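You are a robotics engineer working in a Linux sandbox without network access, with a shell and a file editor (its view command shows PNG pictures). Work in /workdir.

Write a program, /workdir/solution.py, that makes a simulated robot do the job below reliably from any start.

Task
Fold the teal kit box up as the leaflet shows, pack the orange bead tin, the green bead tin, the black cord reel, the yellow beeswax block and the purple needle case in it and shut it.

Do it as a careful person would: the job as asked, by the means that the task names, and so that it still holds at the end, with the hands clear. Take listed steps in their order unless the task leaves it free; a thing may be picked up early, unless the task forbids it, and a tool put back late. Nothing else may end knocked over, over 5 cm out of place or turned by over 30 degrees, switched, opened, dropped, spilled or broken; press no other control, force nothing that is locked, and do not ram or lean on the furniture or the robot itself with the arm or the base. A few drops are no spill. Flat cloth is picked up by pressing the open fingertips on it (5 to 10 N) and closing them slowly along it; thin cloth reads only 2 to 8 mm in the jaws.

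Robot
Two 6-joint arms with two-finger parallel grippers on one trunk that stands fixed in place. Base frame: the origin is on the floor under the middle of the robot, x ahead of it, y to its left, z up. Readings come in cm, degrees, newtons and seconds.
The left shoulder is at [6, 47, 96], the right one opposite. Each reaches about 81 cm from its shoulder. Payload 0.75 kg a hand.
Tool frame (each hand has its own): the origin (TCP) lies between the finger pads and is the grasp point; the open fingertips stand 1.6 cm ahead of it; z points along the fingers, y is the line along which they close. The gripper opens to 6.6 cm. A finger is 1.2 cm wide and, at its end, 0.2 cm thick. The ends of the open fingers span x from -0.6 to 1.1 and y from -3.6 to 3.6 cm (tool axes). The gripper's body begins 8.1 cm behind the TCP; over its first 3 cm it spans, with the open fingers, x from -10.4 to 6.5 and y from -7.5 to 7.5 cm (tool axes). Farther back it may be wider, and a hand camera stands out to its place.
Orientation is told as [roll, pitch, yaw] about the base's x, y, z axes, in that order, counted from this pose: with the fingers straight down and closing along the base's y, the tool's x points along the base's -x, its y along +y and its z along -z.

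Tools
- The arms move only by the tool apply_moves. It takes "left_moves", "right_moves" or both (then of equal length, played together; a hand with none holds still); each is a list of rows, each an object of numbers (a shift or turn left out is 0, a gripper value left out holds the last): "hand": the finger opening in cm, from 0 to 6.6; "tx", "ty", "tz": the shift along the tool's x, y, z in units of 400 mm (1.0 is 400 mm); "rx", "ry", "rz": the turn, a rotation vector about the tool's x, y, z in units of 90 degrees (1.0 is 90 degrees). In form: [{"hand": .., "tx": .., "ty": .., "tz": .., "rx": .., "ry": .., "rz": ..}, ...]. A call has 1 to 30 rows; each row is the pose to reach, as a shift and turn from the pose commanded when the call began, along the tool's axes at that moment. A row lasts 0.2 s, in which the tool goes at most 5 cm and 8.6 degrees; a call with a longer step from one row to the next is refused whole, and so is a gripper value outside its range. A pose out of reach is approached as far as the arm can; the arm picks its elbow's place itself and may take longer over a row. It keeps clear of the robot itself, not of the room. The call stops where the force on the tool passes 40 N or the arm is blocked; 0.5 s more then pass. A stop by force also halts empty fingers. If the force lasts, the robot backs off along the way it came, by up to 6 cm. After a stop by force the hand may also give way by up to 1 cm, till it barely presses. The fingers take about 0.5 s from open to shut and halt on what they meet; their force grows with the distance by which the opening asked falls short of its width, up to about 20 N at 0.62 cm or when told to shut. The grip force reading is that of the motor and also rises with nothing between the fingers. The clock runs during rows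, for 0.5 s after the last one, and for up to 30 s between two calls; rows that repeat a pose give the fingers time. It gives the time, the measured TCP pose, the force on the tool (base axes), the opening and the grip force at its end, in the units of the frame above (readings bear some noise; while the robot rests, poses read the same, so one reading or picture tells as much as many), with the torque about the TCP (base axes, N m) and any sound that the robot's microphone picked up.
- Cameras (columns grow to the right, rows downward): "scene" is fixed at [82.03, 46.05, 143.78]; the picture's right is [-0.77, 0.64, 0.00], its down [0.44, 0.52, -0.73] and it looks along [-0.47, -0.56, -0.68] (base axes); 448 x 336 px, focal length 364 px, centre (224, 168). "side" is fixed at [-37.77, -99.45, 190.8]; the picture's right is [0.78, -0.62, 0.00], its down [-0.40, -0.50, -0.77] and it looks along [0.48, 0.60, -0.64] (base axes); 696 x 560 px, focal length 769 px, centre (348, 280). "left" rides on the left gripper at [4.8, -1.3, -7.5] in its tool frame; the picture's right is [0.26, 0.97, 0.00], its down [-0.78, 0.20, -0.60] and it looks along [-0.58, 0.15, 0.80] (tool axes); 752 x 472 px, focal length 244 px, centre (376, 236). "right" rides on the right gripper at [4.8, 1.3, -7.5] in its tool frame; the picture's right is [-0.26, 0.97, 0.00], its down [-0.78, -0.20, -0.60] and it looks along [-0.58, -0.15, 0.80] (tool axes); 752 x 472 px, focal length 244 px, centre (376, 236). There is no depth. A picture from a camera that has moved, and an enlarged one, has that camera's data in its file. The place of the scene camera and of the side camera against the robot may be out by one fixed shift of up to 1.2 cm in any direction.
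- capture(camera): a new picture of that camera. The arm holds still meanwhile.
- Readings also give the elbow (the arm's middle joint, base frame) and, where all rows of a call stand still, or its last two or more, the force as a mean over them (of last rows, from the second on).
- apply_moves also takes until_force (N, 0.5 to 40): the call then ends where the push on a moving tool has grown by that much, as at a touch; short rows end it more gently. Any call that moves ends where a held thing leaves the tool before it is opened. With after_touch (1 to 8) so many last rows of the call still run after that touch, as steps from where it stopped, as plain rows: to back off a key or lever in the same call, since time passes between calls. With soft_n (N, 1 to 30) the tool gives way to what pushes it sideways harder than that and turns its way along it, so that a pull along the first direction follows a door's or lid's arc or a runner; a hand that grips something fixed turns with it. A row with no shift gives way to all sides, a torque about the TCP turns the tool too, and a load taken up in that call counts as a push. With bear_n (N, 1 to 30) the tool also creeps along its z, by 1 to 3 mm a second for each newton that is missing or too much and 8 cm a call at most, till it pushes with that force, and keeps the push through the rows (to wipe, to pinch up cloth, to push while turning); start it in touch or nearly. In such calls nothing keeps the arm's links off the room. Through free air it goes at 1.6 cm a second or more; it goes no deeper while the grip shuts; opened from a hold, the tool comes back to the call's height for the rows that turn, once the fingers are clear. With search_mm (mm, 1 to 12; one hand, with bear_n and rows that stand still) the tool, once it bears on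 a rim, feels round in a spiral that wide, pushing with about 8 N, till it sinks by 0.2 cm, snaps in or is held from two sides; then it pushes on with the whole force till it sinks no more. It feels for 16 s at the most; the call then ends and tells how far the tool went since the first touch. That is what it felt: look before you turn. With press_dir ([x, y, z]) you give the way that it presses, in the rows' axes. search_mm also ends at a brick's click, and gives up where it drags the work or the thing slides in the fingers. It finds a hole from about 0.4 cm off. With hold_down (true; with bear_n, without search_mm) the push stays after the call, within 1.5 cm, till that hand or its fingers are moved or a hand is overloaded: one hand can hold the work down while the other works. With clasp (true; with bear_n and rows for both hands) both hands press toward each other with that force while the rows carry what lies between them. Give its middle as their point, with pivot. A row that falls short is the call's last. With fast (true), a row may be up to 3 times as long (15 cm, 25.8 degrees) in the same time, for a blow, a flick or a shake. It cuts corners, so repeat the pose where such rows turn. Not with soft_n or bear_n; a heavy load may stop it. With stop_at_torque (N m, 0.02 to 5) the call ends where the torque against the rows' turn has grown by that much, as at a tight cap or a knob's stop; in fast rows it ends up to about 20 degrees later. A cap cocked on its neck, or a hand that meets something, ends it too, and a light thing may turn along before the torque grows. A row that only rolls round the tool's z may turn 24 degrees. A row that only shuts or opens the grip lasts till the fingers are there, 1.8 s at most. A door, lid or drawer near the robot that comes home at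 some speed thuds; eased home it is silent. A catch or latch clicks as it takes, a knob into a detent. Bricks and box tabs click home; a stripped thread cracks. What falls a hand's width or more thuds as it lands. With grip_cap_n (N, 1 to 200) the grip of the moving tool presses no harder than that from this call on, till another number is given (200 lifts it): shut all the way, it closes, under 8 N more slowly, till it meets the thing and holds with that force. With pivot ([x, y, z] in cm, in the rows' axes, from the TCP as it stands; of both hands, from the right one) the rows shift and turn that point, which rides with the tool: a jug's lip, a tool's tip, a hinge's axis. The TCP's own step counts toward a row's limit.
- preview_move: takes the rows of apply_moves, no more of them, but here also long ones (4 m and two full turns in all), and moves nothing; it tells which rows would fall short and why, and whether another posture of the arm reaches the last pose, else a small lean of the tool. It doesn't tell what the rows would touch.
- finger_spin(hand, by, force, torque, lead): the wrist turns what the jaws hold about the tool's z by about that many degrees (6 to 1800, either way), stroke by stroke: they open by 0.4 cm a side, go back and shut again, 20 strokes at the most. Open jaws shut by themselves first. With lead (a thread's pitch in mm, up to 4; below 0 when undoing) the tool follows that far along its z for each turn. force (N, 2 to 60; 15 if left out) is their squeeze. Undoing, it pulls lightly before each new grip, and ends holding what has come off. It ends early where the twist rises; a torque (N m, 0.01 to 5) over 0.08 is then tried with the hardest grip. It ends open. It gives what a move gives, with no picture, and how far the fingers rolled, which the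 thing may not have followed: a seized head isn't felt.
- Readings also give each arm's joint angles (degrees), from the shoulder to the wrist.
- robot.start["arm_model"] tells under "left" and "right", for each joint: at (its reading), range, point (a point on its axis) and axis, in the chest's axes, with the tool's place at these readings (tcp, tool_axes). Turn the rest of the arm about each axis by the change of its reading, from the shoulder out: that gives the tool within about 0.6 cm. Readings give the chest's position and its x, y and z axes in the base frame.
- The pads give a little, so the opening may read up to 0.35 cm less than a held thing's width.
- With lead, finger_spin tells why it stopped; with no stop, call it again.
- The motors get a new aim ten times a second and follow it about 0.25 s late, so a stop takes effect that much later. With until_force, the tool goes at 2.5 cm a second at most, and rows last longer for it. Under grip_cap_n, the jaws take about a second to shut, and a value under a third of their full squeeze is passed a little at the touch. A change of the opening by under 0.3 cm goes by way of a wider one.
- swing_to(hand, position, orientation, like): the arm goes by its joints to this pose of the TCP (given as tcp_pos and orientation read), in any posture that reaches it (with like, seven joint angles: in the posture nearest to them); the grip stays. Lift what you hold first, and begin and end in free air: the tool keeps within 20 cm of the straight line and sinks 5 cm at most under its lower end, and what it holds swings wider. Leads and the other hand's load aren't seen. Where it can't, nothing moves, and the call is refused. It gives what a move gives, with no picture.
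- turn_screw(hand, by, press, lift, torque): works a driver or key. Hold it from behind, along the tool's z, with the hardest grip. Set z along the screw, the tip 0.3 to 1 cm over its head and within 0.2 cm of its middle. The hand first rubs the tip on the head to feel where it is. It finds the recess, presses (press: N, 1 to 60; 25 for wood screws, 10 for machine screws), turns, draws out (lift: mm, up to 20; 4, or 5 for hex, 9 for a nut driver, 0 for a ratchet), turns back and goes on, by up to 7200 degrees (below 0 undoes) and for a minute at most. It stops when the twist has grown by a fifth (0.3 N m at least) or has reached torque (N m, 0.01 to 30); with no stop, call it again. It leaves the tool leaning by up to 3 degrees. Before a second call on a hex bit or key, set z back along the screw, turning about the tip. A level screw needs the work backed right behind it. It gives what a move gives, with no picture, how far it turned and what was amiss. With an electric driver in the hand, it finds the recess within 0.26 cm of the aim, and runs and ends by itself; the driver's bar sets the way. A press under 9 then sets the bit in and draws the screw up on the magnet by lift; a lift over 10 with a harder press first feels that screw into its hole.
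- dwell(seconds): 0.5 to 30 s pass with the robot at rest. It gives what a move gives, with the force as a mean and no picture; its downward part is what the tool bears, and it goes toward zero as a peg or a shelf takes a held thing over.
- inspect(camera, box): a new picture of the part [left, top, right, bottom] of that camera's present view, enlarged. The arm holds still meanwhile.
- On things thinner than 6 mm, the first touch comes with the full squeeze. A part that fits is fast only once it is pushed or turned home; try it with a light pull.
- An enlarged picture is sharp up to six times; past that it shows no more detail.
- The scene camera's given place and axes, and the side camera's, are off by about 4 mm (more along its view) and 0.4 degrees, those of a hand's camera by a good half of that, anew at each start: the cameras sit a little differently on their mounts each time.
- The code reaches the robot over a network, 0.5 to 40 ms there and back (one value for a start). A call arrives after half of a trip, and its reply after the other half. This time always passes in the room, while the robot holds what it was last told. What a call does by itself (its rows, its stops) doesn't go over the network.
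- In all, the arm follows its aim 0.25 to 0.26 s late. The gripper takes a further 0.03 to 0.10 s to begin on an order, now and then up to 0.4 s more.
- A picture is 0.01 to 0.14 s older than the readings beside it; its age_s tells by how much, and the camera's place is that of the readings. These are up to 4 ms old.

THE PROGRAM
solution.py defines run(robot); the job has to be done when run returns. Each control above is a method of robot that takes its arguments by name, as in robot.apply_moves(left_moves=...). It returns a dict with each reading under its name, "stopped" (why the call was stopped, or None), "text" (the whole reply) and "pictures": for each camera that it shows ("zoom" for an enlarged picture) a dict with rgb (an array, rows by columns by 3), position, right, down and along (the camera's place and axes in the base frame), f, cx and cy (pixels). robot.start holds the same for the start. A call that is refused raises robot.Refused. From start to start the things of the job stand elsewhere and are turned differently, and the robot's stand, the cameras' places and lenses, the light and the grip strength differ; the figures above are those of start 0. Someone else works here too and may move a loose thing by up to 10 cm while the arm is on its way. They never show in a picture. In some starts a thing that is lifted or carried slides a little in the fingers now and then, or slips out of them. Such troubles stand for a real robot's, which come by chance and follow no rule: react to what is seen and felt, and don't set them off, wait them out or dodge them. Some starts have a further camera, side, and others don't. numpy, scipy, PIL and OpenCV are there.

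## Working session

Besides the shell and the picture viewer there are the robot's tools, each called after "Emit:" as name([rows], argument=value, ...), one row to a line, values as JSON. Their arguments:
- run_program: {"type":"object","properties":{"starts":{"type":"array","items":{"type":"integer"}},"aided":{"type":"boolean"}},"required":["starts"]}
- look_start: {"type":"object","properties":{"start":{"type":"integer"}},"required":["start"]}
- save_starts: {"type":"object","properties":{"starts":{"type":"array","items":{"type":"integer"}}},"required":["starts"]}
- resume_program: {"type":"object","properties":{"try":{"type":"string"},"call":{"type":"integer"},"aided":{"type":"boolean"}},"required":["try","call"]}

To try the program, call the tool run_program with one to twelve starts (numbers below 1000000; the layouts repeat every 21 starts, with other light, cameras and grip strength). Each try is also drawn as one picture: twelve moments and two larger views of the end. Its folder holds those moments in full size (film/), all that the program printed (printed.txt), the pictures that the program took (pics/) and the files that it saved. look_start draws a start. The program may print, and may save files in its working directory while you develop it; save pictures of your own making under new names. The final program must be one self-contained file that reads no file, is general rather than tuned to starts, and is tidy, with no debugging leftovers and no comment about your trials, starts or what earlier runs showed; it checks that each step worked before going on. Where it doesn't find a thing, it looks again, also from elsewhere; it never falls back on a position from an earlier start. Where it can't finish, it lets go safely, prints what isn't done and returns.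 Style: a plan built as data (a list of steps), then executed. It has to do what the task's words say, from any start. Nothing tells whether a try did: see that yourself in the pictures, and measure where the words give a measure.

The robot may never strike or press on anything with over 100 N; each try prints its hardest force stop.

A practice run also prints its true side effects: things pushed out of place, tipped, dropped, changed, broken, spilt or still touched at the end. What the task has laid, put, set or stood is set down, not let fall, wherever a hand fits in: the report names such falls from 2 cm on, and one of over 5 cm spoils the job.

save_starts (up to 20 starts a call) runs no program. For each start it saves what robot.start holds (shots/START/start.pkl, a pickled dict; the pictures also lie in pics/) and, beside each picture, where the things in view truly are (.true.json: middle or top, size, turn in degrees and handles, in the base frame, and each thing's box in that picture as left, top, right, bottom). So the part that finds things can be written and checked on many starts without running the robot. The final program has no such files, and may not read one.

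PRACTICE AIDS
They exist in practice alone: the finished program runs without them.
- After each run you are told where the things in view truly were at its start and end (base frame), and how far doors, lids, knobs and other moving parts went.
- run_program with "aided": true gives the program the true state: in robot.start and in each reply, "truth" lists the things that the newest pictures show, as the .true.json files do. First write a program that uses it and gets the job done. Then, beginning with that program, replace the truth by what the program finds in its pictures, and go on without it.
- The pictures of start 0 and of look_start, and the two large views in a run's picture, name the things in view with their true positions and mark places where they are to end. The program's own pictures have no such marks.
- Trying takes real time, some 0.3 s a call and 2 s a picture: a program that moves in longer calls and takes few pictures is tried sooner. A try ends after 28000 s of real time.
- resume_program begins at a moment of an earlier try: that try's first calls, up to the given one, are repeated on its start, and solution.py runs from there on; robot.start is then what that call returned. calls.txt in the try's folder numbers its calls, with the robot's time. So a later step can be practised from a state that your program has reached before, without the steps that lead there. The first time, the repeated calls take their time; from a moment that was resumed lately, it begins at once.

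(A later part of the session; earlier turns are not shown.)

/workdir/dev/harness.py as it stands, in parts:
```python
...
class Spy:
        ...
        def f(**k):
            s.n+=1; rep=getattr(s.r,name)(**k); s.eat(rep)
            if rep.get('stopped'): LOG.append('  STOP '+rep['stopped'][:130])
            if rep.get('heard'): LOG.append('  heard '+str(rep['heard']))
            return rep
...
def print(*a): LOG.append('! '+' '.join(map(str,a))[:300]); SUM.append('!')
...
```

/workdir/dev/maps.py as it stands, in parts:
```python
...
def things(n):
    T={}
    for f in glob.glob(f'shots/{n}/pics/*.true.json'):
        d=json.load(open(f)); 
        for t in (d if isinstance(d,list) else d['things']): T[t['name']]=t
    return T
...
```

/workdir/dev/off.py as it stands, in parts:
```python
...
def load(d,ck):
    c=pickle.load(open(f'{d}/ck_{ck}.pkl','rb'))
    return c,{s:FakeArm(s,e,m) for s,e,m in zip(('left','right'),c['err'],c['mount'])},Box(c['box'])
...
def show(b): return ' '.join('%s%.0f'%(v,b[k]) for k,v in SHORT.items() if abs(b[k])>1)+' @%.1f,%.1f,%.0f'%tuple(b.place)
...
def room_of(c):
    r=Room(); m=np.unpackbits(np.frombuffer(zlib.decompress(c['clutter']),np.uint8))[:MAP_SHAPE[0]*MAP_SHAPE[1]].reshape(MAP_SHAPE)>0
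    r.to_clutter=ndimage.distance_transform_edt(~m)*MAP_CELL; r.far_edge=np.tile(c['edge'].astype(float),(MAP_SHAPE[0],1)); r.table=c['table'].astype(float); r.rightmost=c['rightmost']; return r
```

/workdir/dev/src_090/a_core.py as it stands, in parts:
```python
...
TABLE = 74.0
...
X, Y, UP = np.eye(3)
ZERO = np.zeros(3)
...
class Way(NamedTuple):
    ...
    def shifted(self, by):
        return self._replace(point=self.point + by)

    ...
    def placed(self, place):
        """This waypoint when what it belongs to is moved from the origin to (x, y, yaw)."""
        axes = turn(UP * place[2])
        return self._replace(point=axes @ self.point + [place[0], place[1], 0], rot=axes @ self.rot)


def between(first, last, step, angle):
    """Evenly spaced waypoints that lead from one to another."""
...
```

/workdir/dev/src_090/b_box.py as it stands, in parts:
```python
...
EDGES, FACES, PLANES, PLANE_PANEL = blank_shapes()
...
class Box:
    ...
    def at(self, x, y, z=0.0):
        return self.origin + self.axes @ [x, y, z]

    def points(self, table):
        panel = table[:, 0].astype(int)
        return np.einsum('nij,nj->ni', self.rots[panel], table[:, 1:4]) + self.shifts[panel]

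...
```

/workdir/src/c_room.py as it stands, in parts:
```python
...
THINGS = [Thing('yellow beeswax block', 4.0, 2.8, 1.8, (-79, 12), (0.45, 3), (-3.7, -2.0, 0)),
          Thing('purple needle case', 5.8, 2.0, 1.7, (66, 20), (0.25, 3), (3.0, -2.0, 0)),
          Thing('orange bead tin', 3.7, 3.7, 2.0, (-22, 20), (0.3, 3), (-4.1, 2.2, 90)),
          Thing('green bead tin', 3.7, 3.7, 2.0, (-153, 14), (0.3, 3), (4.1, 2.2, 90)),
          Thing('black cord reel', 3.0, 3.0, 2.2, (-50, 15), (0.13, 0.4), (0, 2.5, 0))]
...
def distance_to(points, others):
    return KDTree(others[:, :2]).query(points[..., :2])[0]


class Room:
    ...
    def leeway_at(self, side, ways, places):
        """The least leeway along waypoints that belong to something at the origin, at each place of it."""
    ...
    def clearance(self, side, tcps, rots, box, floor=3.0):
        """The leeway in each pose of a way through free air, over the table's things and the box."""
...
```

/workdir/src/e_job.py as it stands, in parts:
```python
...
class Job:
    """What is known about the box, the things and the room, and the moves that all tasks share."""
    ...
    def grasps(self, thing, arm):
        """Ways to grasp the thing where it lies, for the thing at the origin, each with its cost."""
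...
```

```bash
cd /workdir && cat sec.sh; ./sec.sh 091 5 'yellow' 70 | cut -c1-260
```

```text
#!/bin/bash
# sec.sh RUN START 'task regex' [count] [skip]
awk -v pat="^# ($3)" '/^# /{p=($0~pat)} p' runs/$1_start$2/log.txt | grep -v " end \| look " | sed 's/the force on the tool passed its limit at/F/; s/(the readings.*//; s/; the commanded.*//' | grep -v "^! .*stopped" | tail -n +${5:-1} | head -${4:-60} | cut -c1-220
# yellow beeswax block call 547 t=960
  551 measured right [43.34,-9.98,42.63] [43.7,-9.83,55.3] [36.5,-9.62,45.0] w6.59 g0 F-0/3 |  @35.8,7.2,-40 t0
  557 carry 2.73 w2.73 g11 F3/2 |  @35.8,7.2,-40 t0
  558 carry 2.81 w2.81 g0 F-5/2 |  @35.8,7.2,-40 t0
  559 carry 2.73 w2.73 g11 F-4/2 |  @35.8,7.2,-40 t0
= est FW90 WT83 IW96 BW37 FL54 LS90 LF90 LB86 LW99 RS90 RF90 RB87 RW99 @35.7,7.3,-40
= tru FW89 WT94 IW86 BW38 FL53 LS90 LF90 LB85 LW99 RS90 RF90 RB86 RW98 @35.8,7.2,-40 t0
# yellow beeswax block call 572 t=990
  575 measured right [36.5,-9.62,45.0] [36.65,-9.62,45.0] [36.5,-9.62,45.0] w6.59 g0 F2/3 |  @35.8,7.2,-40 t0
  581 carry 2.73 w2.73 g11 F2/2 |  @35.8,7.2,-40 t0
  582 carry 2.73 w2.73 g11 F-4/2 |  @35.8,7.2,-40 t0
  583 carry 2.73 w2.73 g11 F-4/1 |  @35.8,7.2,-40 t0
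= est FW90 WT83 IW96 BW37 FL54 LS90 LF90 LB86 LW99 RS90 RF90 RB87 RW99 @35.7,7.3,-40
= tru FW89 WT94 IW86 BW38 FL53 LS90 LF90 LB85 LW99 RS90 RF90 RB86 RW98 @35.8,7.2,-40 t0
# yellow beeswax block call 596 t=1018
  599 measured right [36.5,-9.62,45.0] [36.65,-9.62,45.0] [36.5,-9.62,45.0] w6.59 g0 F1/4 |  @35.8,7.2,-40 t0
  603 carry 2.73 w2.73 g11 F4/2 |  @35.8,7.2,-40 t0
  604 carry 2.73 w2.73 g11 F-5/2 |  @35.8,7.2,-40 t0
  605 carry 2.73 w2.73 g10 F-4/3 |  @35.8,7.2,-40 t0
= est FW90 WT83 IW96 BW37 FL54 LS90 LF90 LB86 LW99 RS90 RF90 RB87 RW99 @35.7,7.3,-40
= tru FW89 WT94 IW86 BW38 FL53 LS90 LF90 LB85 LW99 RS90 RF90 RB86 RW98 @35.8,7.2,-40 t0
# yellow beeswax block call 618 t=1044
  621 measured right [36.5,-9.62,45.0] [36.48,-9.75,45.0] [36.5,-9.62,45.0] w6.59 g0 F1/3 |  @35.8,7.2,-40 t0
  625 carry 2.73 w2.73 g11 F2/2 |  @35.8,7.2,-40 t0
  626 carry 2.73 w2.73 g11 F-4/2 |  @35.8,7.2,-40 t0
  627 carry 2.73 w2.73 g11 F1/2 |  @35.8,7.2,-40 t0
= est FW90 WT83 IW96 BW37 FL53 LS90 LF90 LB85 LW99 RS90 RF90 RB87 RW99 @35.7,7.3,-40
= tru FW89 WT94 IW86 BW38 FL53 LS90 LF90 LB85 LW99 RS90 RF90 RB86 RW98 @35.8,7.2,-40 t0
# yellow beeswax block call 638 t=1068
  641 measured right [36.5,-9.62,45.0] [36.42,-9.75,45.0] [36.5,-9.62,45.0] w6.59 g0 F2/4 |  @35.8,7.2,-40 t0
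  647 carry 2.73 w2.73 g11 F4/2 |  @35.8,7.2,-40 t0
  648 carry 2.73 w2.73 g11 F-4/1 |  @35.8,7.2,-40 t0
  649 carry 2.73 w2.73 g10 F1/2 |  @35.8,7.2,-40 t0
= est FW90 WT83 IW96 BW37 FL53 LS90 LF90 LB86 LW99 RS90 RF90 RB87 RW99 @35.7,7.4,-40
= tru FW89 WT94 IW86 BW38 FL53 LS90 LF90 LB85 LW99 RS90 RF90 RB86 RW98 @35.8,7.2,-40 t0
# yellow beeswax block call 658 t=1092
  661 measured right [36.5,-9.62,45.0] [36.38,-9.75,45.0] [36.5,-9.62,45.0] w6.59 g0 F1/3 |  @35.8,7.2,-40 t0
  664 carry 2.73 w2.73 g11 F4/2 |  @35.8,7.2,-40 t0
  665 carry 2.73 w2.73 g11 F-6/3 |  @35.8,7.2,-40 t0
  666 carry 2.73 w2.73 g11 F2/2 |  @35.8,7.2,-40 t0
= est FW90 WT83 IW96 BW37 FL54 LS90 LF90 LB86 LW99 RS90 RF90 RB87 RW99 @35.7,7.3,-40
= tru FW89 WT94 IW86 BW38 FL53 LS90 LF90 LB85 LW99 RS90 RF90 RB86 RW98 @35.8,7.2,-40 t0
# yellow beeswax block call 678 t=1115
  681 measured right [36.5,-9.62,45.0] [36.67,-9.5,45.0] [36.5,-9.62,45.0] w6.59 g0 F2/3 |  @35.8,7.2,-40 t0
  685 carry 2.73 w2.73 g12 F2/2 |  @35.8,7.2,-40 t0
  686 carry 2.73 w2.73 g11 F-5/2 |  @35.8,7.2,-40 t0
  687 carry 2.73 w2.73 g11 F-4/2 |  @35.8,7.2,-40 t0
= est FW90 WT83 IW96 BW37 FL53 LS90 LF90 LB85 LW99 RS90 RF90 RB87 RW99 @35.7,7.3,-40
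= tru FW89 WT94 IW86 BW38 FL53 LS90 LF90 LB85 LW99 RS90 RF90 RB86 RW98 @35.8,7.2,-40 t0
TROUBLE the yellow beeswax block doesn't stay as it should
```

```bash
cd /workdir && cat dev/harness.py
```

```text
# ---- development harness
import time as _time, pickle as _pickle, base64 as _b64, traceback as _tb, zlib as _zlib
SHORT=dict(zip(NAMES[1:],'FW WT IW BW LID FL LS LF LB LW RS RF RB RW'.split()))
def _f(v):
    if isinstance(v,np.ndarray): return str(np.round(v,2).tolist()).replace(' ','')
    return '%.2f'%v if isinstance(v,(float,np.floating)) else str(v)
class Spy:
    def __init__(s,r): s.r,s.start,s.Refused,s.n,s.T,s.t,s.pics=r,r.start,r.Refused,CALL0[0],{},r.start.get('time',0),0; s.eat(r.start)
    def eat(s,rep):
        s.t=rep.get('time',s.t)
        for t in rep.get('truth',[]): s.T[t['name'].replace('teal kit box ','').replace('lid wing','wing').replace('lid flap','flap')]=t
    def __getattr__(s,name):
        def f(**k):
            s.n+=1; rep=getattr(s.r,name)(**k); s.eat(rep)
            if rep.get('stopped'): LOG.append('  STOP '+rep['stopped'][:130])
            if rep.get('heard'): LOG.append('  heard '+str(rep['heard']))
            return rep
        return f
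LOG=[]; CALL0=[0]
def _true(spy,names=None):
    T=spy.T
    if 'teal kit box' not in T: return ''
    b=T['teal kit box']; return ' '.join('%s%.0f'%(v,T[k]['now']) for k,v in SHORT.items() if k in T and (k in names if names else abs(T[k]['now'])>1))+' @%.1f,%.1f,%.0f t%.0f'%(*b['centre'][:2],b['yaw'],b['tilt'])
def _note(s,*v):
    a=s.active; names=list(getattr(s,'cur',Task).outcome)
    if names and names[0] in('wall top','front wall'): names=['front wall','wall top','inner wall']
    if names and names[0] in('back wall',): names=['back wall','lid','flap']
    LOG.append('  %d %s w%.2f g%.0f F%.0f/%.0f | %s'%(s.robot.n,' '.join(map(_f,v)),a.width,a.squeeze,a.reply[a.side+'_contact_force'][2],a.reply[('left','right')[a.side=='left']+'_contact_force'][2],_true(s.robot,names or ['x'])))
    open('log.txt','w').write('\n'.join(LOG))
Job.note=_note
def _state(job,plan):
    return dict(err=[a.errors for a in job.arms],box=job.box.state,things={t.name:p for t,p in job.things.items()},parked=job.parked,rightmost=job.room.rightmost,
        clutter=_zlib.compress(np.packbits(job.room.to_clutter==0).tobytes()),edge=job.room.far_edge[0].astype(np.float16),table=job.room.table.astype(np.float16),step=len(plan),mount=[a.mount for a in job.arms],sent=[tuple(a.sent) for a in job.arms])
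def _restore(job,plan,c):
    for a,e,m,sent in zip(job.arms,c['err'],c['mount'],c['sent']): a.errors=e; a.mount=m; a.take_stock(); a.sent=Way(*sent)
    job.box=Box(c['box']); job.things={t:c['things'][t.name] for t in THINGS}; job.parked=c['parked']; job.room.rightmost=c['rightmost']
    m=np.unpackbits(np.frombuffer(_zlib.decompress(c['clutter']),np.uint8))[:MAP_SHAPE[0]*MAP_SHAPE[1]].reshape(MAP_SHAPE)>0
    job.room.to_clutter=ndimage.distance_transform_edt(~m)*MAP_CELL; job.room.far_edge=np.tile(c['edge'].astype(float),(MAP_SHAPE[0],1)); job.room.table=c['table'].astype(float)
    del plan[:len(plan)-c['step']]
_attempt=Job.attempt
def _att(job,tasks):
    job.cur=tasks[0]; LOG.append('# %s call %d t=%.0f'%(tasks[0].name,job.robot.n,job.robot.t))
    open('ck_%d.pkl'%job.robot.n,'wb').write(_pickle.dumps(_state(job,job.plan)))
    try: _attempt(job,tasks)
    finally:
        LOG.append('= est '+' '.join('%s%.0f'%(v,job.box[k]) for k,v in SHORT.items() if abs(job.box[k])>1)+' @%.1f,%.1f,%.0f'%tuple(job.box.place)); LOG.append('= tru '+_true(job.robot))
        SUM.append(SHORT.get(tasks[0].name,tasks[0].name.split()[0])+('%.0f'%job.box[tasks[0].name] if tasks[0].name in SHORT else '+' if tasks[0].done(job) else '-')); job.note('end')
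    if _time.time()-T0>LIMIT: raise Trouble('dev time limit')
Job.attempt=_att
SUM=[]; T0=_time.time()
def print(*a): LOG.append('! '+' '.join(map(str,a))[:300]); SUM.append('!')
def run(robot):
    import builtins
    CK=None
    if robot.start.get('time',0)>5:
        CALL0[0],CK=CKS[min(CKS,key=lambda T:abs(T-robot.start['time']))]
        c=_pickle.loads(_b64.b64decode(CK)); robot.start['pictures']={s:dict(position=ZERO,right=X,down=Y,along=UP) for s in SHOULDER}
    job,plan=Job(Spy(robot)),make_plan(); job.plan=plan
    try:
        if CK: _restore(job,plan,c)
        else:
            job.survey(); T=job.robot.T
            LOG.append('survey '+_f(job.box.place)+' '+_true(job.robot)+' '+' '.join(_f(p[:2]-T[t.name]['centre'][:2]) for t,p in job.things.items() if t.name in T))
            cv2.imwrite('map.png',(np.exp(TopView(job.views,MAP_POINTS,job.room.bare(job.box)).light)*120*(1+0*MAP_POINTS[...,0])+100*(job.room.to_clutter==0))[::-1,::-1].clip(0,255).astype(np.uint8))
        while plan and len(make_plan())-len(plan)<STOP:
            job.carry_out(plan[0][1],[t for _,ts in plan[1:] for t in ts]); plan.pop(0)
        open('ck_%d.pkl'%job.robot.n,'wb').write(_pickle.dumps(_state(job,plan))); LOG.append('# fin call %d t=%.0f'%(job.robot.n,job.robot.t))
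    except Trouble as e: LOG.append('TROUBLE %s'%e); SUM.append('TROUBLE %s'%str(e)[:80]); job.let_go()
    except Exception: LOG.append(_tb.format_exc()); SUM.append('CRASH '+_tb.format_exc()[-200:])
    open('log.txt','w').write('\n'.join(LOG))
    builtins.print(*SUM,'| calls',job.robot.n,'t %.0f real %.0f cpu %.0f'%(job.robot.t,_time.time()-T0,_time.process_time()))
```

```bash
cd /workdir && cat dev/off.py && cat src/c_room.py
```

```text
"""offline helpers: load(run,start,ck) -> job-like; view(path)"""
import sys,glob,pickle,zlib,time,json,os
from PIL import Image
exec(''.join(open(f).read() for f in sorted(glob.glob('/workdir/src/*.py'))))
SHORT=dict(zip(NAMES[1:],'FW WT IW BW LID FL LS LF LB LW RS RF RB RW'.split())); LONG={v:k for k,v in SHORT.items()}
class FakeArm:
    def __init__(s,side,err,mount): s.side,s.errors,s.mount=side,err,mount
def load(d,ck):
    c=pickle.load(open(f'{d}/ck_{ck}.pkl','rb'))
    return c,{s:FakeArm(s,e,m) for s,e,m in zip(('left','right'),c['err'],c['mount'])},Box(c['box'])
def view(path,arm=None):
    j=json.load(open(path[:-4]+'.json')); j['rgb']=np.array(Image.open(path).convert('RGB')); return View(j,arm)
def show(b): return ' '.join('%s%.0f'%(v,b[k]) for k,v in SHORT.items() if abs(b[k])>1)+' @%.1f,%.1f,%.0f'%tuple(b.place)
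def draw(v,box,name,r=0.13):
    im=v.rgb.clip(0,255).astype(np.uint8).copy(); m=v.match(box,r); px=v.project(box.points(EDGES[m.index]))[0]
    for p,f in zip(px,m.found): cv2.circle(im,tuple(np.int32(p+.5)),2,(255,255,0) if f else (255,0,0),-1)
    Image.fromarray(im).save(name)
def st(box,s): return box.folded({LONG[k]:float(v) for k,v in re.findall(r'([A-Z]+)(-?\d+)',s)})
def room_of(c):
    r=Room(); m=np.unpackbits(np.frombuffer(zlib.decompress(c['clutter']),np.uint8))[:MAP_SHAPE[0]*MAP_SHAPE[1]].reshape(MAP_SHAPE)>0
    r.to_clutter=ndimage.distance_transform_edt(~m)*MAP_CELL; r.far_edge=np.tile(c['edge'].astype(float),(MAP_SHAPE[0],1)); r.table=c['table'].astype(float); r.rightmost=c['rightmost']; return r


# ---------------------------------------------------------------- seeing the table and the things

class Thing(NamedTuple):
    """Its hue and vividness are the angle and length of its tint; the slot is its place in the box."""
    name: str
    length: float
    width: float
    height: float
    hue: tuple
    vivid: tuple
    slot: tuple

    @property
    def radius(self):
        return self.length / 2 if self.length == self.width else np.hypot(self.length, self.width) / 2


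THINGS = [Thing('yellow beeswax block', 4.0, 2.8, 1.8, (-79, 12), (0.45, 3), (-3.7, -2.0, 0)),
          Thing('purple needle case', 5.8, 2.0, 1.7, (66, 20), (0.25, 3), (3.0, -2.0, 0)),
          Thing('orange bead tin', 3.7, 3.7, 2.0, (-22, 20), (0.3, 3), (-4.1, 2.2, 90)),
          Thing('green bead tin', 3.7, 3.7, 2.0, (-153, 14), (0.3, 3), (4.1, 2.2, 90)),
          Thing('black cord reel', 3.0, 3.0, 2.2, (-50, 15), (0.13, 0.4), (0, 2.5, 0))]


def grid_points(corner, shape, cell, height):
    xs, ys = np.mgrid[:shape[0], :shape[1]] * cell
    return np.dstack([xs + corner[0], ys + corner[1], np.full(shape, TABLE + height)])


class TopView:
    """Pictures merged into one from straight above, in colours relative to the bare table's."""

    def __init__(self, views, points, bare):
        layers = [np.full(points.shape, np.nan)]
        for view in views:
            table = view.colours(bare[None])[0]
            table = table[table[:, 0] > 0.78 * table[:, 1]]  # neither out of view nor behind the box
            if len(table) > 15:
                layers.append(np.log(view.colours(points) / np.median(table, 0)))
        count = np.isfinite(layers).sum(0)
        logs = np.nan_to_num(np.take_along_axis(np.sort(layers, 0), count[None] // 2, 0)[0])
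        tint = logs[..., 0] - logs[..., 1] + 1j * (logs[..., 2] - logs[..., 1])
        self.points, self.seen = points, count[..., 0] > 0
        self.hue, self.vivid, self.light = np.degrees(np.angle(tint)), abs(tint), logs.max(2)
        self.teal = (abs(wrap(self.hue - 168)) < 16) & (self.vivid > 0.1)
        self.odd = (self.vivid > 0.11) | (self.light < -0.7)

    def like(self, thing):
        in_range = (self.vivid > thing.vivid[0]) & (self.vivid < thing.vivid[1]) & (self.light > -0.9)
        return np.exp(-0.5 * (wrap(self.hue - thing.hue[0]) / thing.hue[1]) ** 2) * in_range


def disc(outer, inner=-1.0):
    size = int(outer)
    distance = np.hypot(*np.mgrid[-size:size + 1, -size:size + 1])
    kernel = (distance <= outer) & (distance > inner)
    return kernel / kernel.sum()


def spot_thing(thing, top, allowed):
    """Where a patch of the thing's colour and size stands alone, if anywhere."""
    cell = top.points[1, 0, 0] - top.points[0, 0, 0]
    like, ring = top.like(thing), disc((thing.radius + 1.3) / cell, (thing.radius + 0.5) / cell)
    score = cv2.filter2D(like, -1, disc(thing.width * 0.42 / cell))
    score = allowed * (score - cv2.filter2D(like + 0.7 * (top.odd & ~top.teal), -1, ring))
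    if score.max() < 0.22:
        return None
    best = ndimage.label(score > 0.85 * score.max())[0]
    return top.points[best == best.flat[score.argmax()]].mean(0)[:2]


def measure_thing(thing, view, near, bare):
    """A thing's middle and the direction of its length, from its outline in a close picture."""
    top = TopView([view], grid_points(near - 6, (120, 120), 0.1, thing.height / 2), bare)
    distance = norm(top.points[..., :2] - near, axis=2)
    solid = ndimage.binary_fill_holes(top.odd & ~top.teal & (distance < thing.radius + 1.5))
    labels = ndimage.label(ndimage.binary_opening(solid, disc(4) > 0))[0]
    votes = np.bincount(labels.ravel(), (distance < thing.width / 2).ravel())[1:]
    if not votes.any():
        return None
    blob = labels == votes.argmax() + 1
    middle, sides, angle = cv2.minAreaRect(top.points[blob][:, :2].astype(np.float32))
    fits = all(-0.6 < seen - true < 2.0 for seen, true in zip(sorted(sides), (thing.width, thing.length)))
    if not fits or not top.seen[ndimage.binary_dilation(blob, iterations=2)].all():
        return None
    if max(THINGS, key=lambda other: top.like(other)[blob].sum()) is not thing:
        return None
    return np.array([*middle, angle + 90 * (sides[1] > sides[0])])


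# ---------------------------------------------------------------- the room

def block(xs, ys, zs):
    return [(x, y, z) for x in xs for y in ys for z in zs]


HAND_BODY = np.array(block((-2.7, 1.9), (-7.6, 7.6), (-7.1, -9.9)) + block((6.6,), (-3.3, 3.3), (-6.8,))
                     + block((-11.9,), (-2.7, 2.7), (-9.2, -13.6)) + block((-4.3, 2.5), (0,), (-16, -23)))
WHOLE_HAND = np.concatenate([HAND_BODY, block((0,), (-3.4, 0, 3.4), (TIP, -1)) + block((0,), (-5.5, 0, 5.5), (-4, -7))
                             + block((-9, -6, 4), (-2.7, 2.7), (-8,))])
TABLE_EDGE, PLATFORM_EDGE, PLATFORM_TOP, MAST_FRONT = 24.5, 20.3, 83.3, 13.0
LEAFLET_SLOPE, CLUTTER_HEIGHT = 0.3, 9.0
MAP_CORNER, MAP_CELL, MAP_SHAPE = np.array([10.0, -40.0]), 0.25, (300, 440)
MAP_POINTS = grid_points(MAP_CORNER, MAP_SHAPE, MAP_CELL, 0)


def lookup(image, points):
    cells = ((points[..., :2] - MAP_CORNER) / MAP_CELL + 0.5).astype(int)
    return image[np.clip(cells[..., 0], 0, MAP_SHAPE[0] - 1), np.clip(cells[..., 1], 0, MAP_SHAPE[1] - 1)]


def distance_to(points, others):
    return KDTree(others[:, :2]).query(points[..., :2])[0]


class Room:
    """What stands in the way of the hands and of the box."""

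    def __init__(self):
        self.to_clutter, self.far_edge = np.full(MAP_SHAPE, 50.0), np.full(MAP_SHAPE, 63.0)
        self.table, self.rightmost = None, -24.0

    def chart(self, views, box):
        """Maps the bare table and whatever large stands on it behind the box and to its left."""
        x, y = MAP_POINTS[..., 0], MAP_POINTS[..., 1]
        to_box = distance_to(MAP_POINTS, box.points(FACES))
        top = TopView(views, MAP_POINTS, MAP_POINTS[(to_box > 2.5) & (to_box < 5.5) & (x > 25)][::9])
        white = (top.vivid > 0.06) & (abs(top.hue - 105) < 50) & (x > 60)
        odd = (top.odd | white | ~top.seen) & (to_box > 1.8)
        labels = ndimage.label(ndimage.binary_closing(odd & ((x > 63) | (x > 28) & (y > 22)), iterations=2))[0]
        clutter = (np.bincount(labels.ravel()) * MAP_CELL ** 2 > 45)[labels] & (labels > 0)
        self.to_clutter = ndimage.distance_transform_edt(~clutter) * MAP_CELL
        edge = np.where(clutter & (x > 60), x, 76).min(0)
        self.far_edge = np.tile(ndimage.minimum_filter1d(edge, int(10 / MAP_CELL)), (MAP_SHAPE[0], 1))
        self.table = MAP_POINTS[~odd & (x > 25) & (x < 62) & (y > -24) & (self.to_clutter > 2)][::23]

    def bare(self, box):
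        """Points of the table that the box doesn't cover."""
        return self.table[distance_to(self.table, box.points(FACES)) > 4]

    def leeway(self, side, tcp, rot):
        """How much room (about in cm) the arm has to spare in these poses, and its joint angles."""
        q, stretch = inverse(side, tcp, rot)
        body = tcp[..., None, :] + HAND_BODY @ np.swapaxes(rot, -1, -2)
        x, height = body[..., 0], body[..., 2] - TABLE
        room = np.minimum.reduce([np.maximum(x - PLATFORM_EDGE, body[..., 2] - PLATFORM_TOP), x - MAST_FRONT,
                                  lookup(self.far_edge, body) + LEAFLET_SLOPE * height - x,
                                  np.maximum(lookup(self.to_clutter, body) - 1, height - CLUTTER_HEIGHT)]).min(-1)
        joints = np.degrees(np.minimum(q - JOINT_LOW, JOINT_HIGH - q)).min(-1) / 5
        on_top = np.maximum(tcp[..., 0] - TABLE_EDGE, tcp[..., 2] - TABLE - 3)
        return np.minimum.reduce([room, joints, on_top, 58.8 - stretch, stretch - 25]), q

    def leeway_at(self, side, ways, places):
        """The least leeway along waypoints that belong to something at the origin, at each place of it."""
        axes, origins = turn(places[:, 2:] * UP), places * [1, 1, 0]
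        least, joints = np.full(len(places), 9.0), np.full((len(places), 6), np.nan)
        for way in ways:
            i = np.flatnonzero(least > -2)
            if len(i):
                room, q = self.leeway(side, origins[i] + axes[i] @ way.tcp, axes[i] @ way.rot)
                least[i] = np.minimum(least[i], np.where((abs(q - joints[i]) > 2.6).any(1), -9, room))
                joints[i] = q
        return least

    def clearance(self, side, tcps, rots, box, floor=3.0):
        """The leeway in each pose of a way through free air, over the table's things and the box."""
        room, q = self.leeway(side, tcps, rots)
        hand = tcps[:, None] + WHOLE_HAND @ np.swapaxes(rots, -1, -2)
        height = hand[..., 2] - TABLE
        room = np.minimum(room, height.min(1) - floor)
        room = np.minimum(room, np.maximum(lookup(self.to_clutter, hand) - 0.5, height - CLUTTER_HEIGHT).min(1))
        if box:
            room = np.minimum(room, KDTree(box.points(FACES)).query(hand)[0].min(1) - 1.2)
        return np.where(abs(np.diff(q, axis=0, prepend=q[:1])).max(1) > 2.6, -9, room)

    def gap_at(self, box, places):
        """How far the card stays from the clutter, the robot and the table's right end with the box at each place."""
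        outline = box.moved(ZERO).points(EDGES[::11])
        points = outline @ np.swapaxes(turn(places[:, 2:] * UP), 1, 2) + (places * [1, 1, 0])[:, None]
        nearest = np.where(outline[:, 2] > TABLE + 2, PLATFORM_EDGE + 1, MAST_FRONT + 1)
        overhang = points[..., 1].mean(1) - self.rightmost
        return np.minimum(np.minimum(lookup(self.to_clutter, points), points[..., 0] - nearest).min(1), overhang - 1)


# ---------------------------------------------------------------- looking

BEST_PIXEL = np.array([376.0, 120.0])
HAND_PICTURE = np.array([752, 472])


def clear_of_fingers(side, local):
    """Which points, given in a hand camera's axes, that camera can see."""
    clear = np.zeros(HAND_PICTURE[::-1], np.uint8)
    clear[8:-8, 8:-8] = 1
    cv2.fillPoly(clear, [np.int32(o * HAND_LENS[0] + HAND_LENS[1]) for o in finger_outlines(side)], 0)
    pixels = HAND_LENS[1] + HAND_LENS[0] * local[..., :2] / np.maximum(local[..., 2:], 0.1)
    pixels = np.clip(pixels, 0, HAND_PICTURE - 1).astype(int)
    return clear[pixels[..., 1], pixels[..., 0]] > 0


def zoom_box(arm, points):
    """The part of a hand camera's picture that just holds these points."""
    way = arm.where(ZERO)
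    local = (points - way.point - way.rot @ arm.mount[0]) @ way.rot @ arm.mount[1]
    pixels = np.clip(HAND_LENS[1] + HAND_LENS[0] * local[:, :2] / np.maximum(local[:, 2:], 0.1), 0, HAND_PICTURE)
    half = HAND_PICTURE * np.clip(((np.ptp(pixels, axis=0) + 50) / HAND_PICTURE).max(), 0.35, 0.99) / 2
    middle = np.clip((pixels.min(0) + pixels.max(0)) / 2, half, HAND_PICTURE - half)
    return [int(value) for value in (*(middle - half), *(middle + half))]


class Lookouts:
    """Poses from which a hand's camera is aimed at one of some spots, with room to spare."""

    def __init__(self, arm, room, box, spots, distances, slants):
        self.arm = arm
        ray = arm.mount[1] @ [*(BEST_PIXEL - HAND_LENS[1]) / HAND_LENS[0], 1]
        upright = aim_tool(-UP, Y) @ aim_tool(ray, Y).T
        tilts = turn([slant * level(way) for slant in slants for way in range(0, 360, 45 if slant else 360)])
        rots = (tilts[:, None] @ turn(np.arange(0, 360, 30)[:, None] * UP) @ upright).reshape(-1, 3, 3)
        sights = rots @ ray / norm(ray)
        eyes = np.concatenate([spot - distance * sights for spot in spots for distance in distances])
        rots, sights = (np.concatenate([a] * len(spots) * len(distances)) for a in (rots, sights))
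        tcps = eyes - rots @ arm.mount[0]
        spare, joints = room.leeway(arm.side, tcps, rots)
        hand = tcps[:, None] + WHOLE_HAND @ np.swapaxes(rots, -1, -2)
        good = (spare > 2) & (hand[..., 2].min(1) > TABLE + 9)
        if box:
            good &= KDTree(box.points(FACES)).query(hand)[0].min(1) > 4
        if not good.any():
            raise Trouble(f'the {arm.side} hand has no place to look from')
        self.eyes, self.rots, self.sights, self.tcps, self.joints = (a[good] for a in (eyes, rots, sights, tcps, joints))

    def sees(self, points):
        """Which of the points each pose has in view."""
        return clear_of_fingers(self.arm.side, (points - self.eyes[:, None]) @ (self.rots @ self.arm.mount[1]))

    @property
    def effort(self):
        return abs(self.joints - self.arm.joints).max(1)

    def way(self, i):
        return Way(self.tcps[i], self.rots[i], ZERO)
```

```bash
cd /workdir && cat >> dev/off.py <<'EOF'
def job_of(d,ck):
    c,arms,box=load(d,ck); j=Job.__new__(Job); j.room=room_of(c); j.left,j.right=j.arms=arms['left'],arms['right']
    j.box=box; j.things={t:c['things'][t.name].copy() for t in THINGS}; j.maps={}; j.stuck=set(); j.parked=set(); j.note=lambda *a:None; return j
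EOF
cat > /tmp/p1.py <<'EOF'
exec(open('/workdir/dev/off.py').read())
import glob
for d,ck,ti in (('runs/091_start5',572,0),('runs/091_start2',sorted(int(f.split('_')[-1][:-4]) for f in glob.glob('runs/091_start2/ck_*'))[-2],1)):
    j=job_of(d,ck); thing=THINGS[ti]; print(d,show(j.box),{t.name[:4]:np.round(p,1).tolist() for t,p in j.things.items()})
    x,y,angle=thing.slot; targets=np.array([(*j.box.at(x,y)[:2],j.box.place[2]+angle+h,0) for h in (0,180)]); print(targets)
    place=j.things[thing]; card=j.box.points(EDGES)
    for arm in j.arms:
        gs=j.grasps(thing,arm); print(arm.side,len(gs))
        for cost,closing,way in gs:
            if closing%180==0: continue
            places=targets[:,:3]; spare=j.room.leeway_at(arm.side,[way,way.shifted(UP*6)],places)
            for i in (0,1):
                if spare[i]>0.0:
                    ends=[way.shifted(UP*5.4).placed(s) for s in (place,places[i])]; path=between(*ends,1.5,20)
                    room=j.room.clearance(arm.side,np.array([w.tcp for w in path]),np.array([w.rot for w in path]),j.box,0)
                    high=np.vstack([card[card[:,2]>TABLE+5.4-0.45],ZERO])
                    print('  ',closing,round(np.degrees(np.arccos(-way.rot[2,2]))),i,'spare %.1f room %.1f high %.1f need %.1f'%(spare[i],room.min(),distance_to(np.array([w.point for w in path]),high).min(),thing.radius+0.3))
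EOF
python3 /tmp/p1.py; ./sec.sh 091 2 'purple' 30 | cut -c1-200
```

```text
runs/091_start5 FW90 WT83 IW96 BW37 FL54 LS90 LF90 LB86 LW99 RS90 RF90 RB87 RW99 @35.7,7.3,-40 {'yell': [36.5, -9.6, 45.0], 'purp': [51.0, -6.0, -8.8], 'oran': [36.9, -17.1, -58.2], 'gree': [51.5, -17.1, -60.0], 'blac': [31.5, -4.6, -45.0]}
[[ 31.56942661   8.15205884 -39.91282224   0.        ]
 [ 31.56942661   8.15205884 140.08717776   0.        ]]
left 4
right 20
runs/091_start2 FW90 WT83 IW96 BW29 LID18 FL45 LS90 LF90 LB82 LW99 RS90 RF90 RB88 RW104 @38.1,13.1,-9 {'yell': [34.1, 11.7, 169.8], 'purp': [39.0, -2.9, 45.0], 'oran': [31.5, 2.1, 30.0], 'gree': [54.6, -5.4, -62.6], 'blac': [51.5, 9.6, 0.0]}
[[ 40.69572847  10.61631275  -9.21581796   0.        ]
 [ 40.69572847  10.61631275 170.78418204   0.        ]]
left 6
right 17
# purple needle case call 763 t=1453
  767 measured right [43.99,-5.21,32.33] [44.09,-5.23,30.96] [39.0,-2.94,45.0] w6.59 g0 F-1/2 |  @36.8,14.2,-8 t0
  772 carry 1.93 w1.93 g10 F5/2 |  @36.8,14.2,-8 t0
  773 carry 1.93 w1.93 g10 F-4/2 |  @36.8,14.2,-8 t0
  774 carry 1.93 w1.93 g10 F-3/2 |  @36.8,14.2,-8 t0
= est FW90 WT83 IW96 BW29 LID17 FL45 LS90 LF90 LB83 LW98 RS90 RF90 RB88 RW104 @38.0,13.1,-9
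= tru FW89 WT82 IW97 BW29 LID18 FL45 LS89 LF90 LB82 LW99 RS90 RF90 RB88 RW103 @36.8,14.2,-8 t0
# purple needle case call 785 t=1481
  788 measured right [39.0,-2.94,45.0] [39.18,-3.01,45.0] [39.0,-2.94,45.0] w6.59 g0 F0/4 |  @36.8,14.2,-8 t0
  793 carry 1.93 w1.93 g10 F4/2 |  @36.8,14.2,-8 t0
  794 carry 1.93 w1.93 g10 F-4/3 |  @36.8,14.2,-8 t0
  795 carry 1.93 w1.93 g10 F-3/2 |  @36.8,14.2,-8 t0
= est FW90 WT83 IW96 BW29 LID17 FL45 LS90 LF90 LB82 LW98 RS90 RF90 RB88 RW104 @38.1,13.0,-9
= tru FW89 WT82 IW97 BW29 LID18 FL45 LS89 LF90 LB82 LW99 RS90 RF90 RB88 RW103 @36.8,14.2,-8 t0
# purple needle case call 804 t=1505
  807 measured right [39.0,-2.94,45.0] [38.9,-3.19,45.0] [39.0,-2.94,45.0] w6.59 g0 F1/3 |  @36.8,14.2,-8 t0
  812 carry 1.93 w1.93 g10 F3/2 |  @36.8,14.2,-8 t0
  813 carry 1.93 w1.93 g10 F-4/3 |  @36.8,14.2,-8 t0
  814 carry 1.93 w1.93 g10 F3/2 |  @36.8,14.2,-8 t0
= est FW90 WT83 IW96 BW29 LID17 FL45 LS90 LF90 LB82 LW98 RS90 RF90 RB88 RW104 @38.0,13.0,-9
= tru FW89 WT82 IW97 BW29 LID18 FL45 LS89 LF90 LB82 LW99 RS90 RF90 RB88 RW103 @36.8,14.2,-8 t0
# purple needle case call 823 t=1529
  826 measured right [39.0,-2.94,45.0] [39.15,-3.04,45.0] [39.0,-2.94,45.0] w6.59 g0 F1/4 |  @36.8,14.2,-8 t0
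  832 carry 1.93 w1.93 g10 F3/2 |  @36.8,14.2,-8 t0
  833 carry 1.93 w1.93 g10 F-3/2 |  @36.8,14.2,-8 t0
  834 carry 1.93 w1.93 g10 F-4/1 |  @36.8,14.2,-8 t0
= est FW90 WT83 IW96 BW29 LID17 FL45 LS90 LF90 LB82 LW99 RS90 RF90 RB88 RW104 @38.0,13.0,-9
= tru FW89 WT82 IW97 BW29 LID18 FL45 LS89 LF90 LB82 LW99 RS90 RF90 RB88 RW103 @36.8,14.2,-8 t0
# purple needle case call 845 t=1555
  848 measured right [39.0,-2.94,45.0] [39.53,-2.96,45.0] [39.0,-2.94,45.0] w6.59 g0 F0/3 |  @36.8,14.2,-8 t0
```

```bash
cd /workdir && ./sec.sh 091 4 'wall top|front wall' 90 | cut -c1-200; grep -n "aside\|carry\|measured" runs/091_start4/log.txt | cut -c1-170 | head -50
```

```text
# wall top call 192 t=369
  192 route [46.0,28.0,-40.0] 3.75 11.05 1 w6.59 g0 F2/1 | FW0 WT-0 IW-0 @38.8,26.9,-119 t0
  212 shut [[-2.6,0.12],[3.94,-0.14]] w6.54 g10 F15/-0 | FW-0 WT0 IW-0 @45.7,29.1,-41 t0
  213 tilt [[-2.55,0.15],[3.62,1.73]] w6.37 g10 F24/1 | FW-0 WT13 IW12 @45.7,29.1,-41 t0
  216 shut [[-2.55,0.09],[3.96,-0.19]] w6.52 g9 F20/0 | FW-0 WT0 IW-0 @45.7,29.1,-41 t0
  217 tilt [[-1.19,0.26],[2.46,3.7]] w5.02 g0 F32/0 | FW-3 WT11 IW-1 @46.2,29.7,-41 t0
= est WT6 IW4 LS83 LF77 LB85 RS83 RF77 RB86 @46.4,29.7,-41
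= tru FW-1 WT12 LS83 LF76 LB84 RS83 RF75 RB85 @46.1,29.3,-41 t0
# wall top call 222 t=422
  233 shut [[-2.7,0.12],[3.84,-0.14]] w6.54 g10 F18/0 | FW-0 WT13 IW-1 @46.6,30.0,-41 t0
  STOP stopped in row 23 (left hand): F 44 N 
= est WT-1 IW5 LS83 LF76 LB85 RS83 RF76 RB87 @47.7,31.2,-42
= tru WT25 LS82 LF76 LB84 RS83 RF75 RB85 @47.3,30.7,-42 t0
# wall top call 239 t=448
  250 shut [[-2.42,0.11],[4.03,-0.15]] w6.46 g10 F18/-0 | FW-0 WT25 IW0 @47.4,30.8,-42 t0
  251 tilt [[-2.37,0.16],[2.85,1.53]] w5.40 g2 F24/-1 | FW0 WT53 IW10 @47.4,30.8,-42 t0
  254 shut [[-2.18,0.1],[4.4,-0.12]] w6.59 g10 F21/-0 | FW-0 WT17 IW-2 @47.4,30.8,-42 t0
  255 tilt [[-1.89,0.25],[1.96,3.73]] w5.19 g0 F31/0 | FW0 WT67 IW11 @47.4,30.8,-42 t0
= est WT24 IW8 LS83 LF76 LB85 RS83 RF75 RB86 @47.7,31.2,-42
= tru WT34 LS82 LF76 LB84 RS83 RF75 RB85 @47.4,30.8,-42 t0
# wall top call 260 t=484
  265 shut [[-1.98,0.14],[3.23,0.13]] w5.21 g3 F16/1 | FW-0 WT44 IW4 @47.3,30.7,-43 t0
  267 stroke 2.21 [[-0.78,0.28],[0.44,1.45]] w1.69 g0 F19/-1 | FW-0 WT115 IW5 @47.1,30.6,-43 t0
= est WT52 IW13 LS83 LF76 LB85 RS83 RF75 RB87 @47.4,31.1,-42
= tru WT63 IW1 LS83 LF77 LB83 RS83 RF76 RB85 @47.1,30.6,-43 t0
# front wall call 272 t=509
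  272 route [42.0,14.0,140.0] 2.06 97.99 1 w6.59 g0 F-4/0 | FW0 WT63 IW1 @47.1,30.6,-43 t0
  272 aside green bead tin 192 w6.59 g0 F-4/0 | FW0 WT63 IW1 @47.1,30.6,-43 t0
  274 measured left [28.62,9.62,50.38] [28.73,9.88,180.0] [31.5,55.94,45.0] w6.59 g0 F2/-0 | FW0 WT63 IW1 @47.1,30.6,-43 t0
  277 carry 3.57 w3.57 g10 F3/-0 | FW0 WT63 IW1 @47.1,30.6,-43 t0
  278 carry 3.69 w3.69 g0 F-4/-1 | FW0 WT63 IW1 @47.1,30.6,-43 t0
  STOP stopped in row 4 (left hand): the held thing left the tool
  280 carry 0.00 w0.00 g26 F1/1 | FW0 WT63 IW1 @47.1,30.6,-43 t0
! front wall: the green bead tin isn't in the hand
= est FW-1 WT53 IW15 LS83 LF78 LB84 RS83 RF77 RB86 @47.4,30.9,-42
= tru WT63 IW1 LS83 LF77 LB83 RS83 RF76 RB85 @47.1,30.6,-43 t0
# front wall call 287 t=533
  287 route [42.0,14.0,140.0] 2.06 78.34 1 w6.55 g0 F1/-0 | FW0 WT63 IW1 @47.1,30.6,-43 t0
  287 aside green bead tin 192 w6.55 g0 F1/-0 | FW0 WT63 IW1 @47.1,30.6,-43 t0
  289 measured left [28.73,9.88,50.38] None [31.5,55.94,45.0] w6.55 g0 F3/0 | FW0 WT63 IW1 @47.1,30.6,-43 t0
! front wall: the green bead tin isn't to be found
= est WT52 IW15 LS83 LF78 LB84 RS83 RF77 RB85 @47.4,30.9,-42
= tru WT63 IW1 LS83 LF77 LB83 RS83 RF76 RB85 @47.1,30.6,-43 t0
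# front wall call 328 t=572
  328 route [42.0,14.0,140.0] 2.06 78.35 1 w6.55 g0 F3/2 | FW0 WT63 IW1 @47.1,30.6,-43 t0
  328 aside green bead tin 192 w6.55 g0 F3/2 | FW0 WT63 IW1 @47.1,30.6,-43 t0
  330 measured left [28.73,9.88,50.38] None [31.5,55.94,45.0] w6.55 g0 F3/1 | FW0 WT63 IW1 @47.1,30.6,-43 t0
! front wall: the green bead tin isn't to be found
= est WT51 IW15 LS83 LF78 LB84 RS83 RF77 RB85 @47.4,30.9,-42
= tru WT63 IW1 LS83 LF77 LB83 RS83 RF76 RB85 @47.1,30.6,-43 t0
# front wall call 369 t=611
  369 route [42.0,14.0,140.0] 2.06 78.35 1 w6.55 g0 F3/1 | FW0 WT63 IW1 @47.1,30.6,-43 t0
  369 aside green bead tin 192 w6.55 g0 F3/1 | FW0 WT63 IW1 @47.1,30.6,-43 t0
  371 measured left [28.73,9.88,50.38] None [31.5,55.94,45.0] w6.55 g0 F3/1 | FW0 WT63 IW1 @47.1,30.6,-43 t0
! front wall: the green bead tin isn't to be found
= est WT51 IW16 LS83 LF78 LB84 RS83 RF77 RB85 @47.4,30.9,-42
= tru WT63 IW1 LS83 LF77 LB83 RS83 RF76 RB85 @47.1,30.6,-43 t0
# front wall call 410 t=650
  410 route [42.0,14.0,140.0] 2.06 78.35 1 w6.55 g0 F4/1 | FW0 WT63 IW1 @47.1,30.6,-43 t0
  410 aside green bead tin 192 w6.55 g0 F4/1 | FW0 WT63 IW1 @47.1,30.6,-43 t0
  412 measured left [28.73,9.88,50.38] None [31.5,55.94,45.0] w6.55 g0 F3/0 | FW0 WT63 IW1 @47.1,30.6,-43 t0
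! front wall: the green bead tin isn't to be found
= est FW-1 WT51 IW16 LS83 LF78 LB84 RS83 RF77 RB85 @47.4,30.9,-42
= tru WT63 IW1 LS83 LF77 LB83 RS83 RF76 RB85 @47.1,30.6,-43 t0
TROUBLE the front wall doesn't stay as it should
22:  STOP stopped in row 30 (left hand): the held thing left the tool; the commanded pose is now the measured one
30:  STOP stopped in row 26 (left hand): the held thing left the tool; the commanded pose is now the measured one
58:  STOP stopped in row 30 (left hand): the held thing left the tool; the commanded pose is now the measured one
107:! wall top: stopped in row 23 (left hand): the force on the tool passed its limit at 44 N (the readings are from after the stop); the commanded pose is now the measur
130:  272 aside green bead tin 192 w6.59 g0 F-4/0 | FW0 WT63 IW1 @47.1,30.6,-43 t0
131:  274 measured left [28.62,9.62,50.38] [28.73,9.88,180.0] [31.5,55.94,45.0] w6.59 g0 F2/-0 | FW0 WT63 IW1 @47.1,30.6,-43 t0
132:  277 carry 3.57 w3.57 g10 F3/-0 | FW0 WT63 IW1 @47.1,30.6,-43 t0
133:  278 carry 3.69 w3.69 g0 F-4/-1 | FW0 WT63 IW1 @47.1,30.6,-43 t0
134:  STOP stopped in row 4 (left hand): the held thing left the tool; the commanded pose is now the measured one
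135:  280 carry 0.00 w0.00 g26 F1/1 | FW0 WT63 IW1 @47.1,30.6,-43 t0
144:  287 aside green bead tin 192 w6.55 g0 F1/-0 | FW0 WT63 IW1 @47.1,30.6,-43 t0
145:  289 measured left [28.73,9.88,50.38] None [31.5,55.94,45.0] w6.55 g0 F3/0 | FW0 WT63 IW1 @47.1,30.6,-43 t0
154:  328 aside green bead tin 192 w6.55 g0 F3/2 | FW0 WT63 IW1 @47.1,30.6,-43 t0
155:  330 measured left [28.73,9.88,50.38] None [31.5,55.94,45.0] w6.55 g0 F3/1 | FW0 WT63 IW1 @47.1,30.6,-43 t0
164:  369 aside green bead tin 192 w6.55 g0 F3/1 | FW0 WT63 IW1 @47.1,30.6,-43 t0
165:  371 measured left [28.73,9.88,50.38] None [31.5,55.94,45.0] w6.55 g0 F3/1 | FW0 WT63 IW1 @47.1,30.6,-43 t0
174:  410 aside green bead tin 192 w6.55 g0 F4/1 | FW0 WT63 IW1 @47.1,30.6,-43 t0
175:  412 measured left [28.73,9.88,50.38] None [31.5,55.94,45.0] w6.55 g0 F3/0 | FW0 WT63 IW1 @47.1,30.6,-43 t0
```

```bash
cd /workdir && ls runs/091_start4 | head -30; ls runs/091_start4/film; ls runs/091_start4/pics | tail -30 | tr '\n' ' '; cat runs/091_start4/report.txt 2>/dev/null | head -30
```

```text
calls.txt
ck_130.pkl
ck_140.pkl
ck_154.pkl
ck_163.pkl
ck_172.pkl
ck_182.pkl
ck_192.pkl
ck_222.pkl
ck_239.pkl
ck_260.pkl
ck_272.pkl
ck_287.pkl
ck_328.pkl
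ck_369.pkl
ck_41.pkl
ck_410.pkl
ck_63.pkl
ck_73.pkl
ck_85.pkl
ck_98.pkl
film
film.png
log.txt
map.png
pics
printed.txt
solution.py
00_0s.png
01_21s.png
02_55s.png
03_81s.png
04_118s.png
05_153s.png
06_218s.png
07_278s.png
08_405s.png
09_505s.png
10_657s.png
11_693s.png
466_left.json 466_left.png 469_right.json 469_right.png 471_right.json 471_right.png 473_right.json 473_right.png 476_left.json 476_left.png 478_left.json 478_left.png 480_left.json 480_left.png 482_left.json 482_left.png 484_left.json 484_left.png 486_left.json 486_left.png 488_left.json 488_left.png 490_left.json 490_left.png 492_left.json 492_left.png 497_zoom.json 497_zoom.png 499_zoom.json 499_zoom.png 
```

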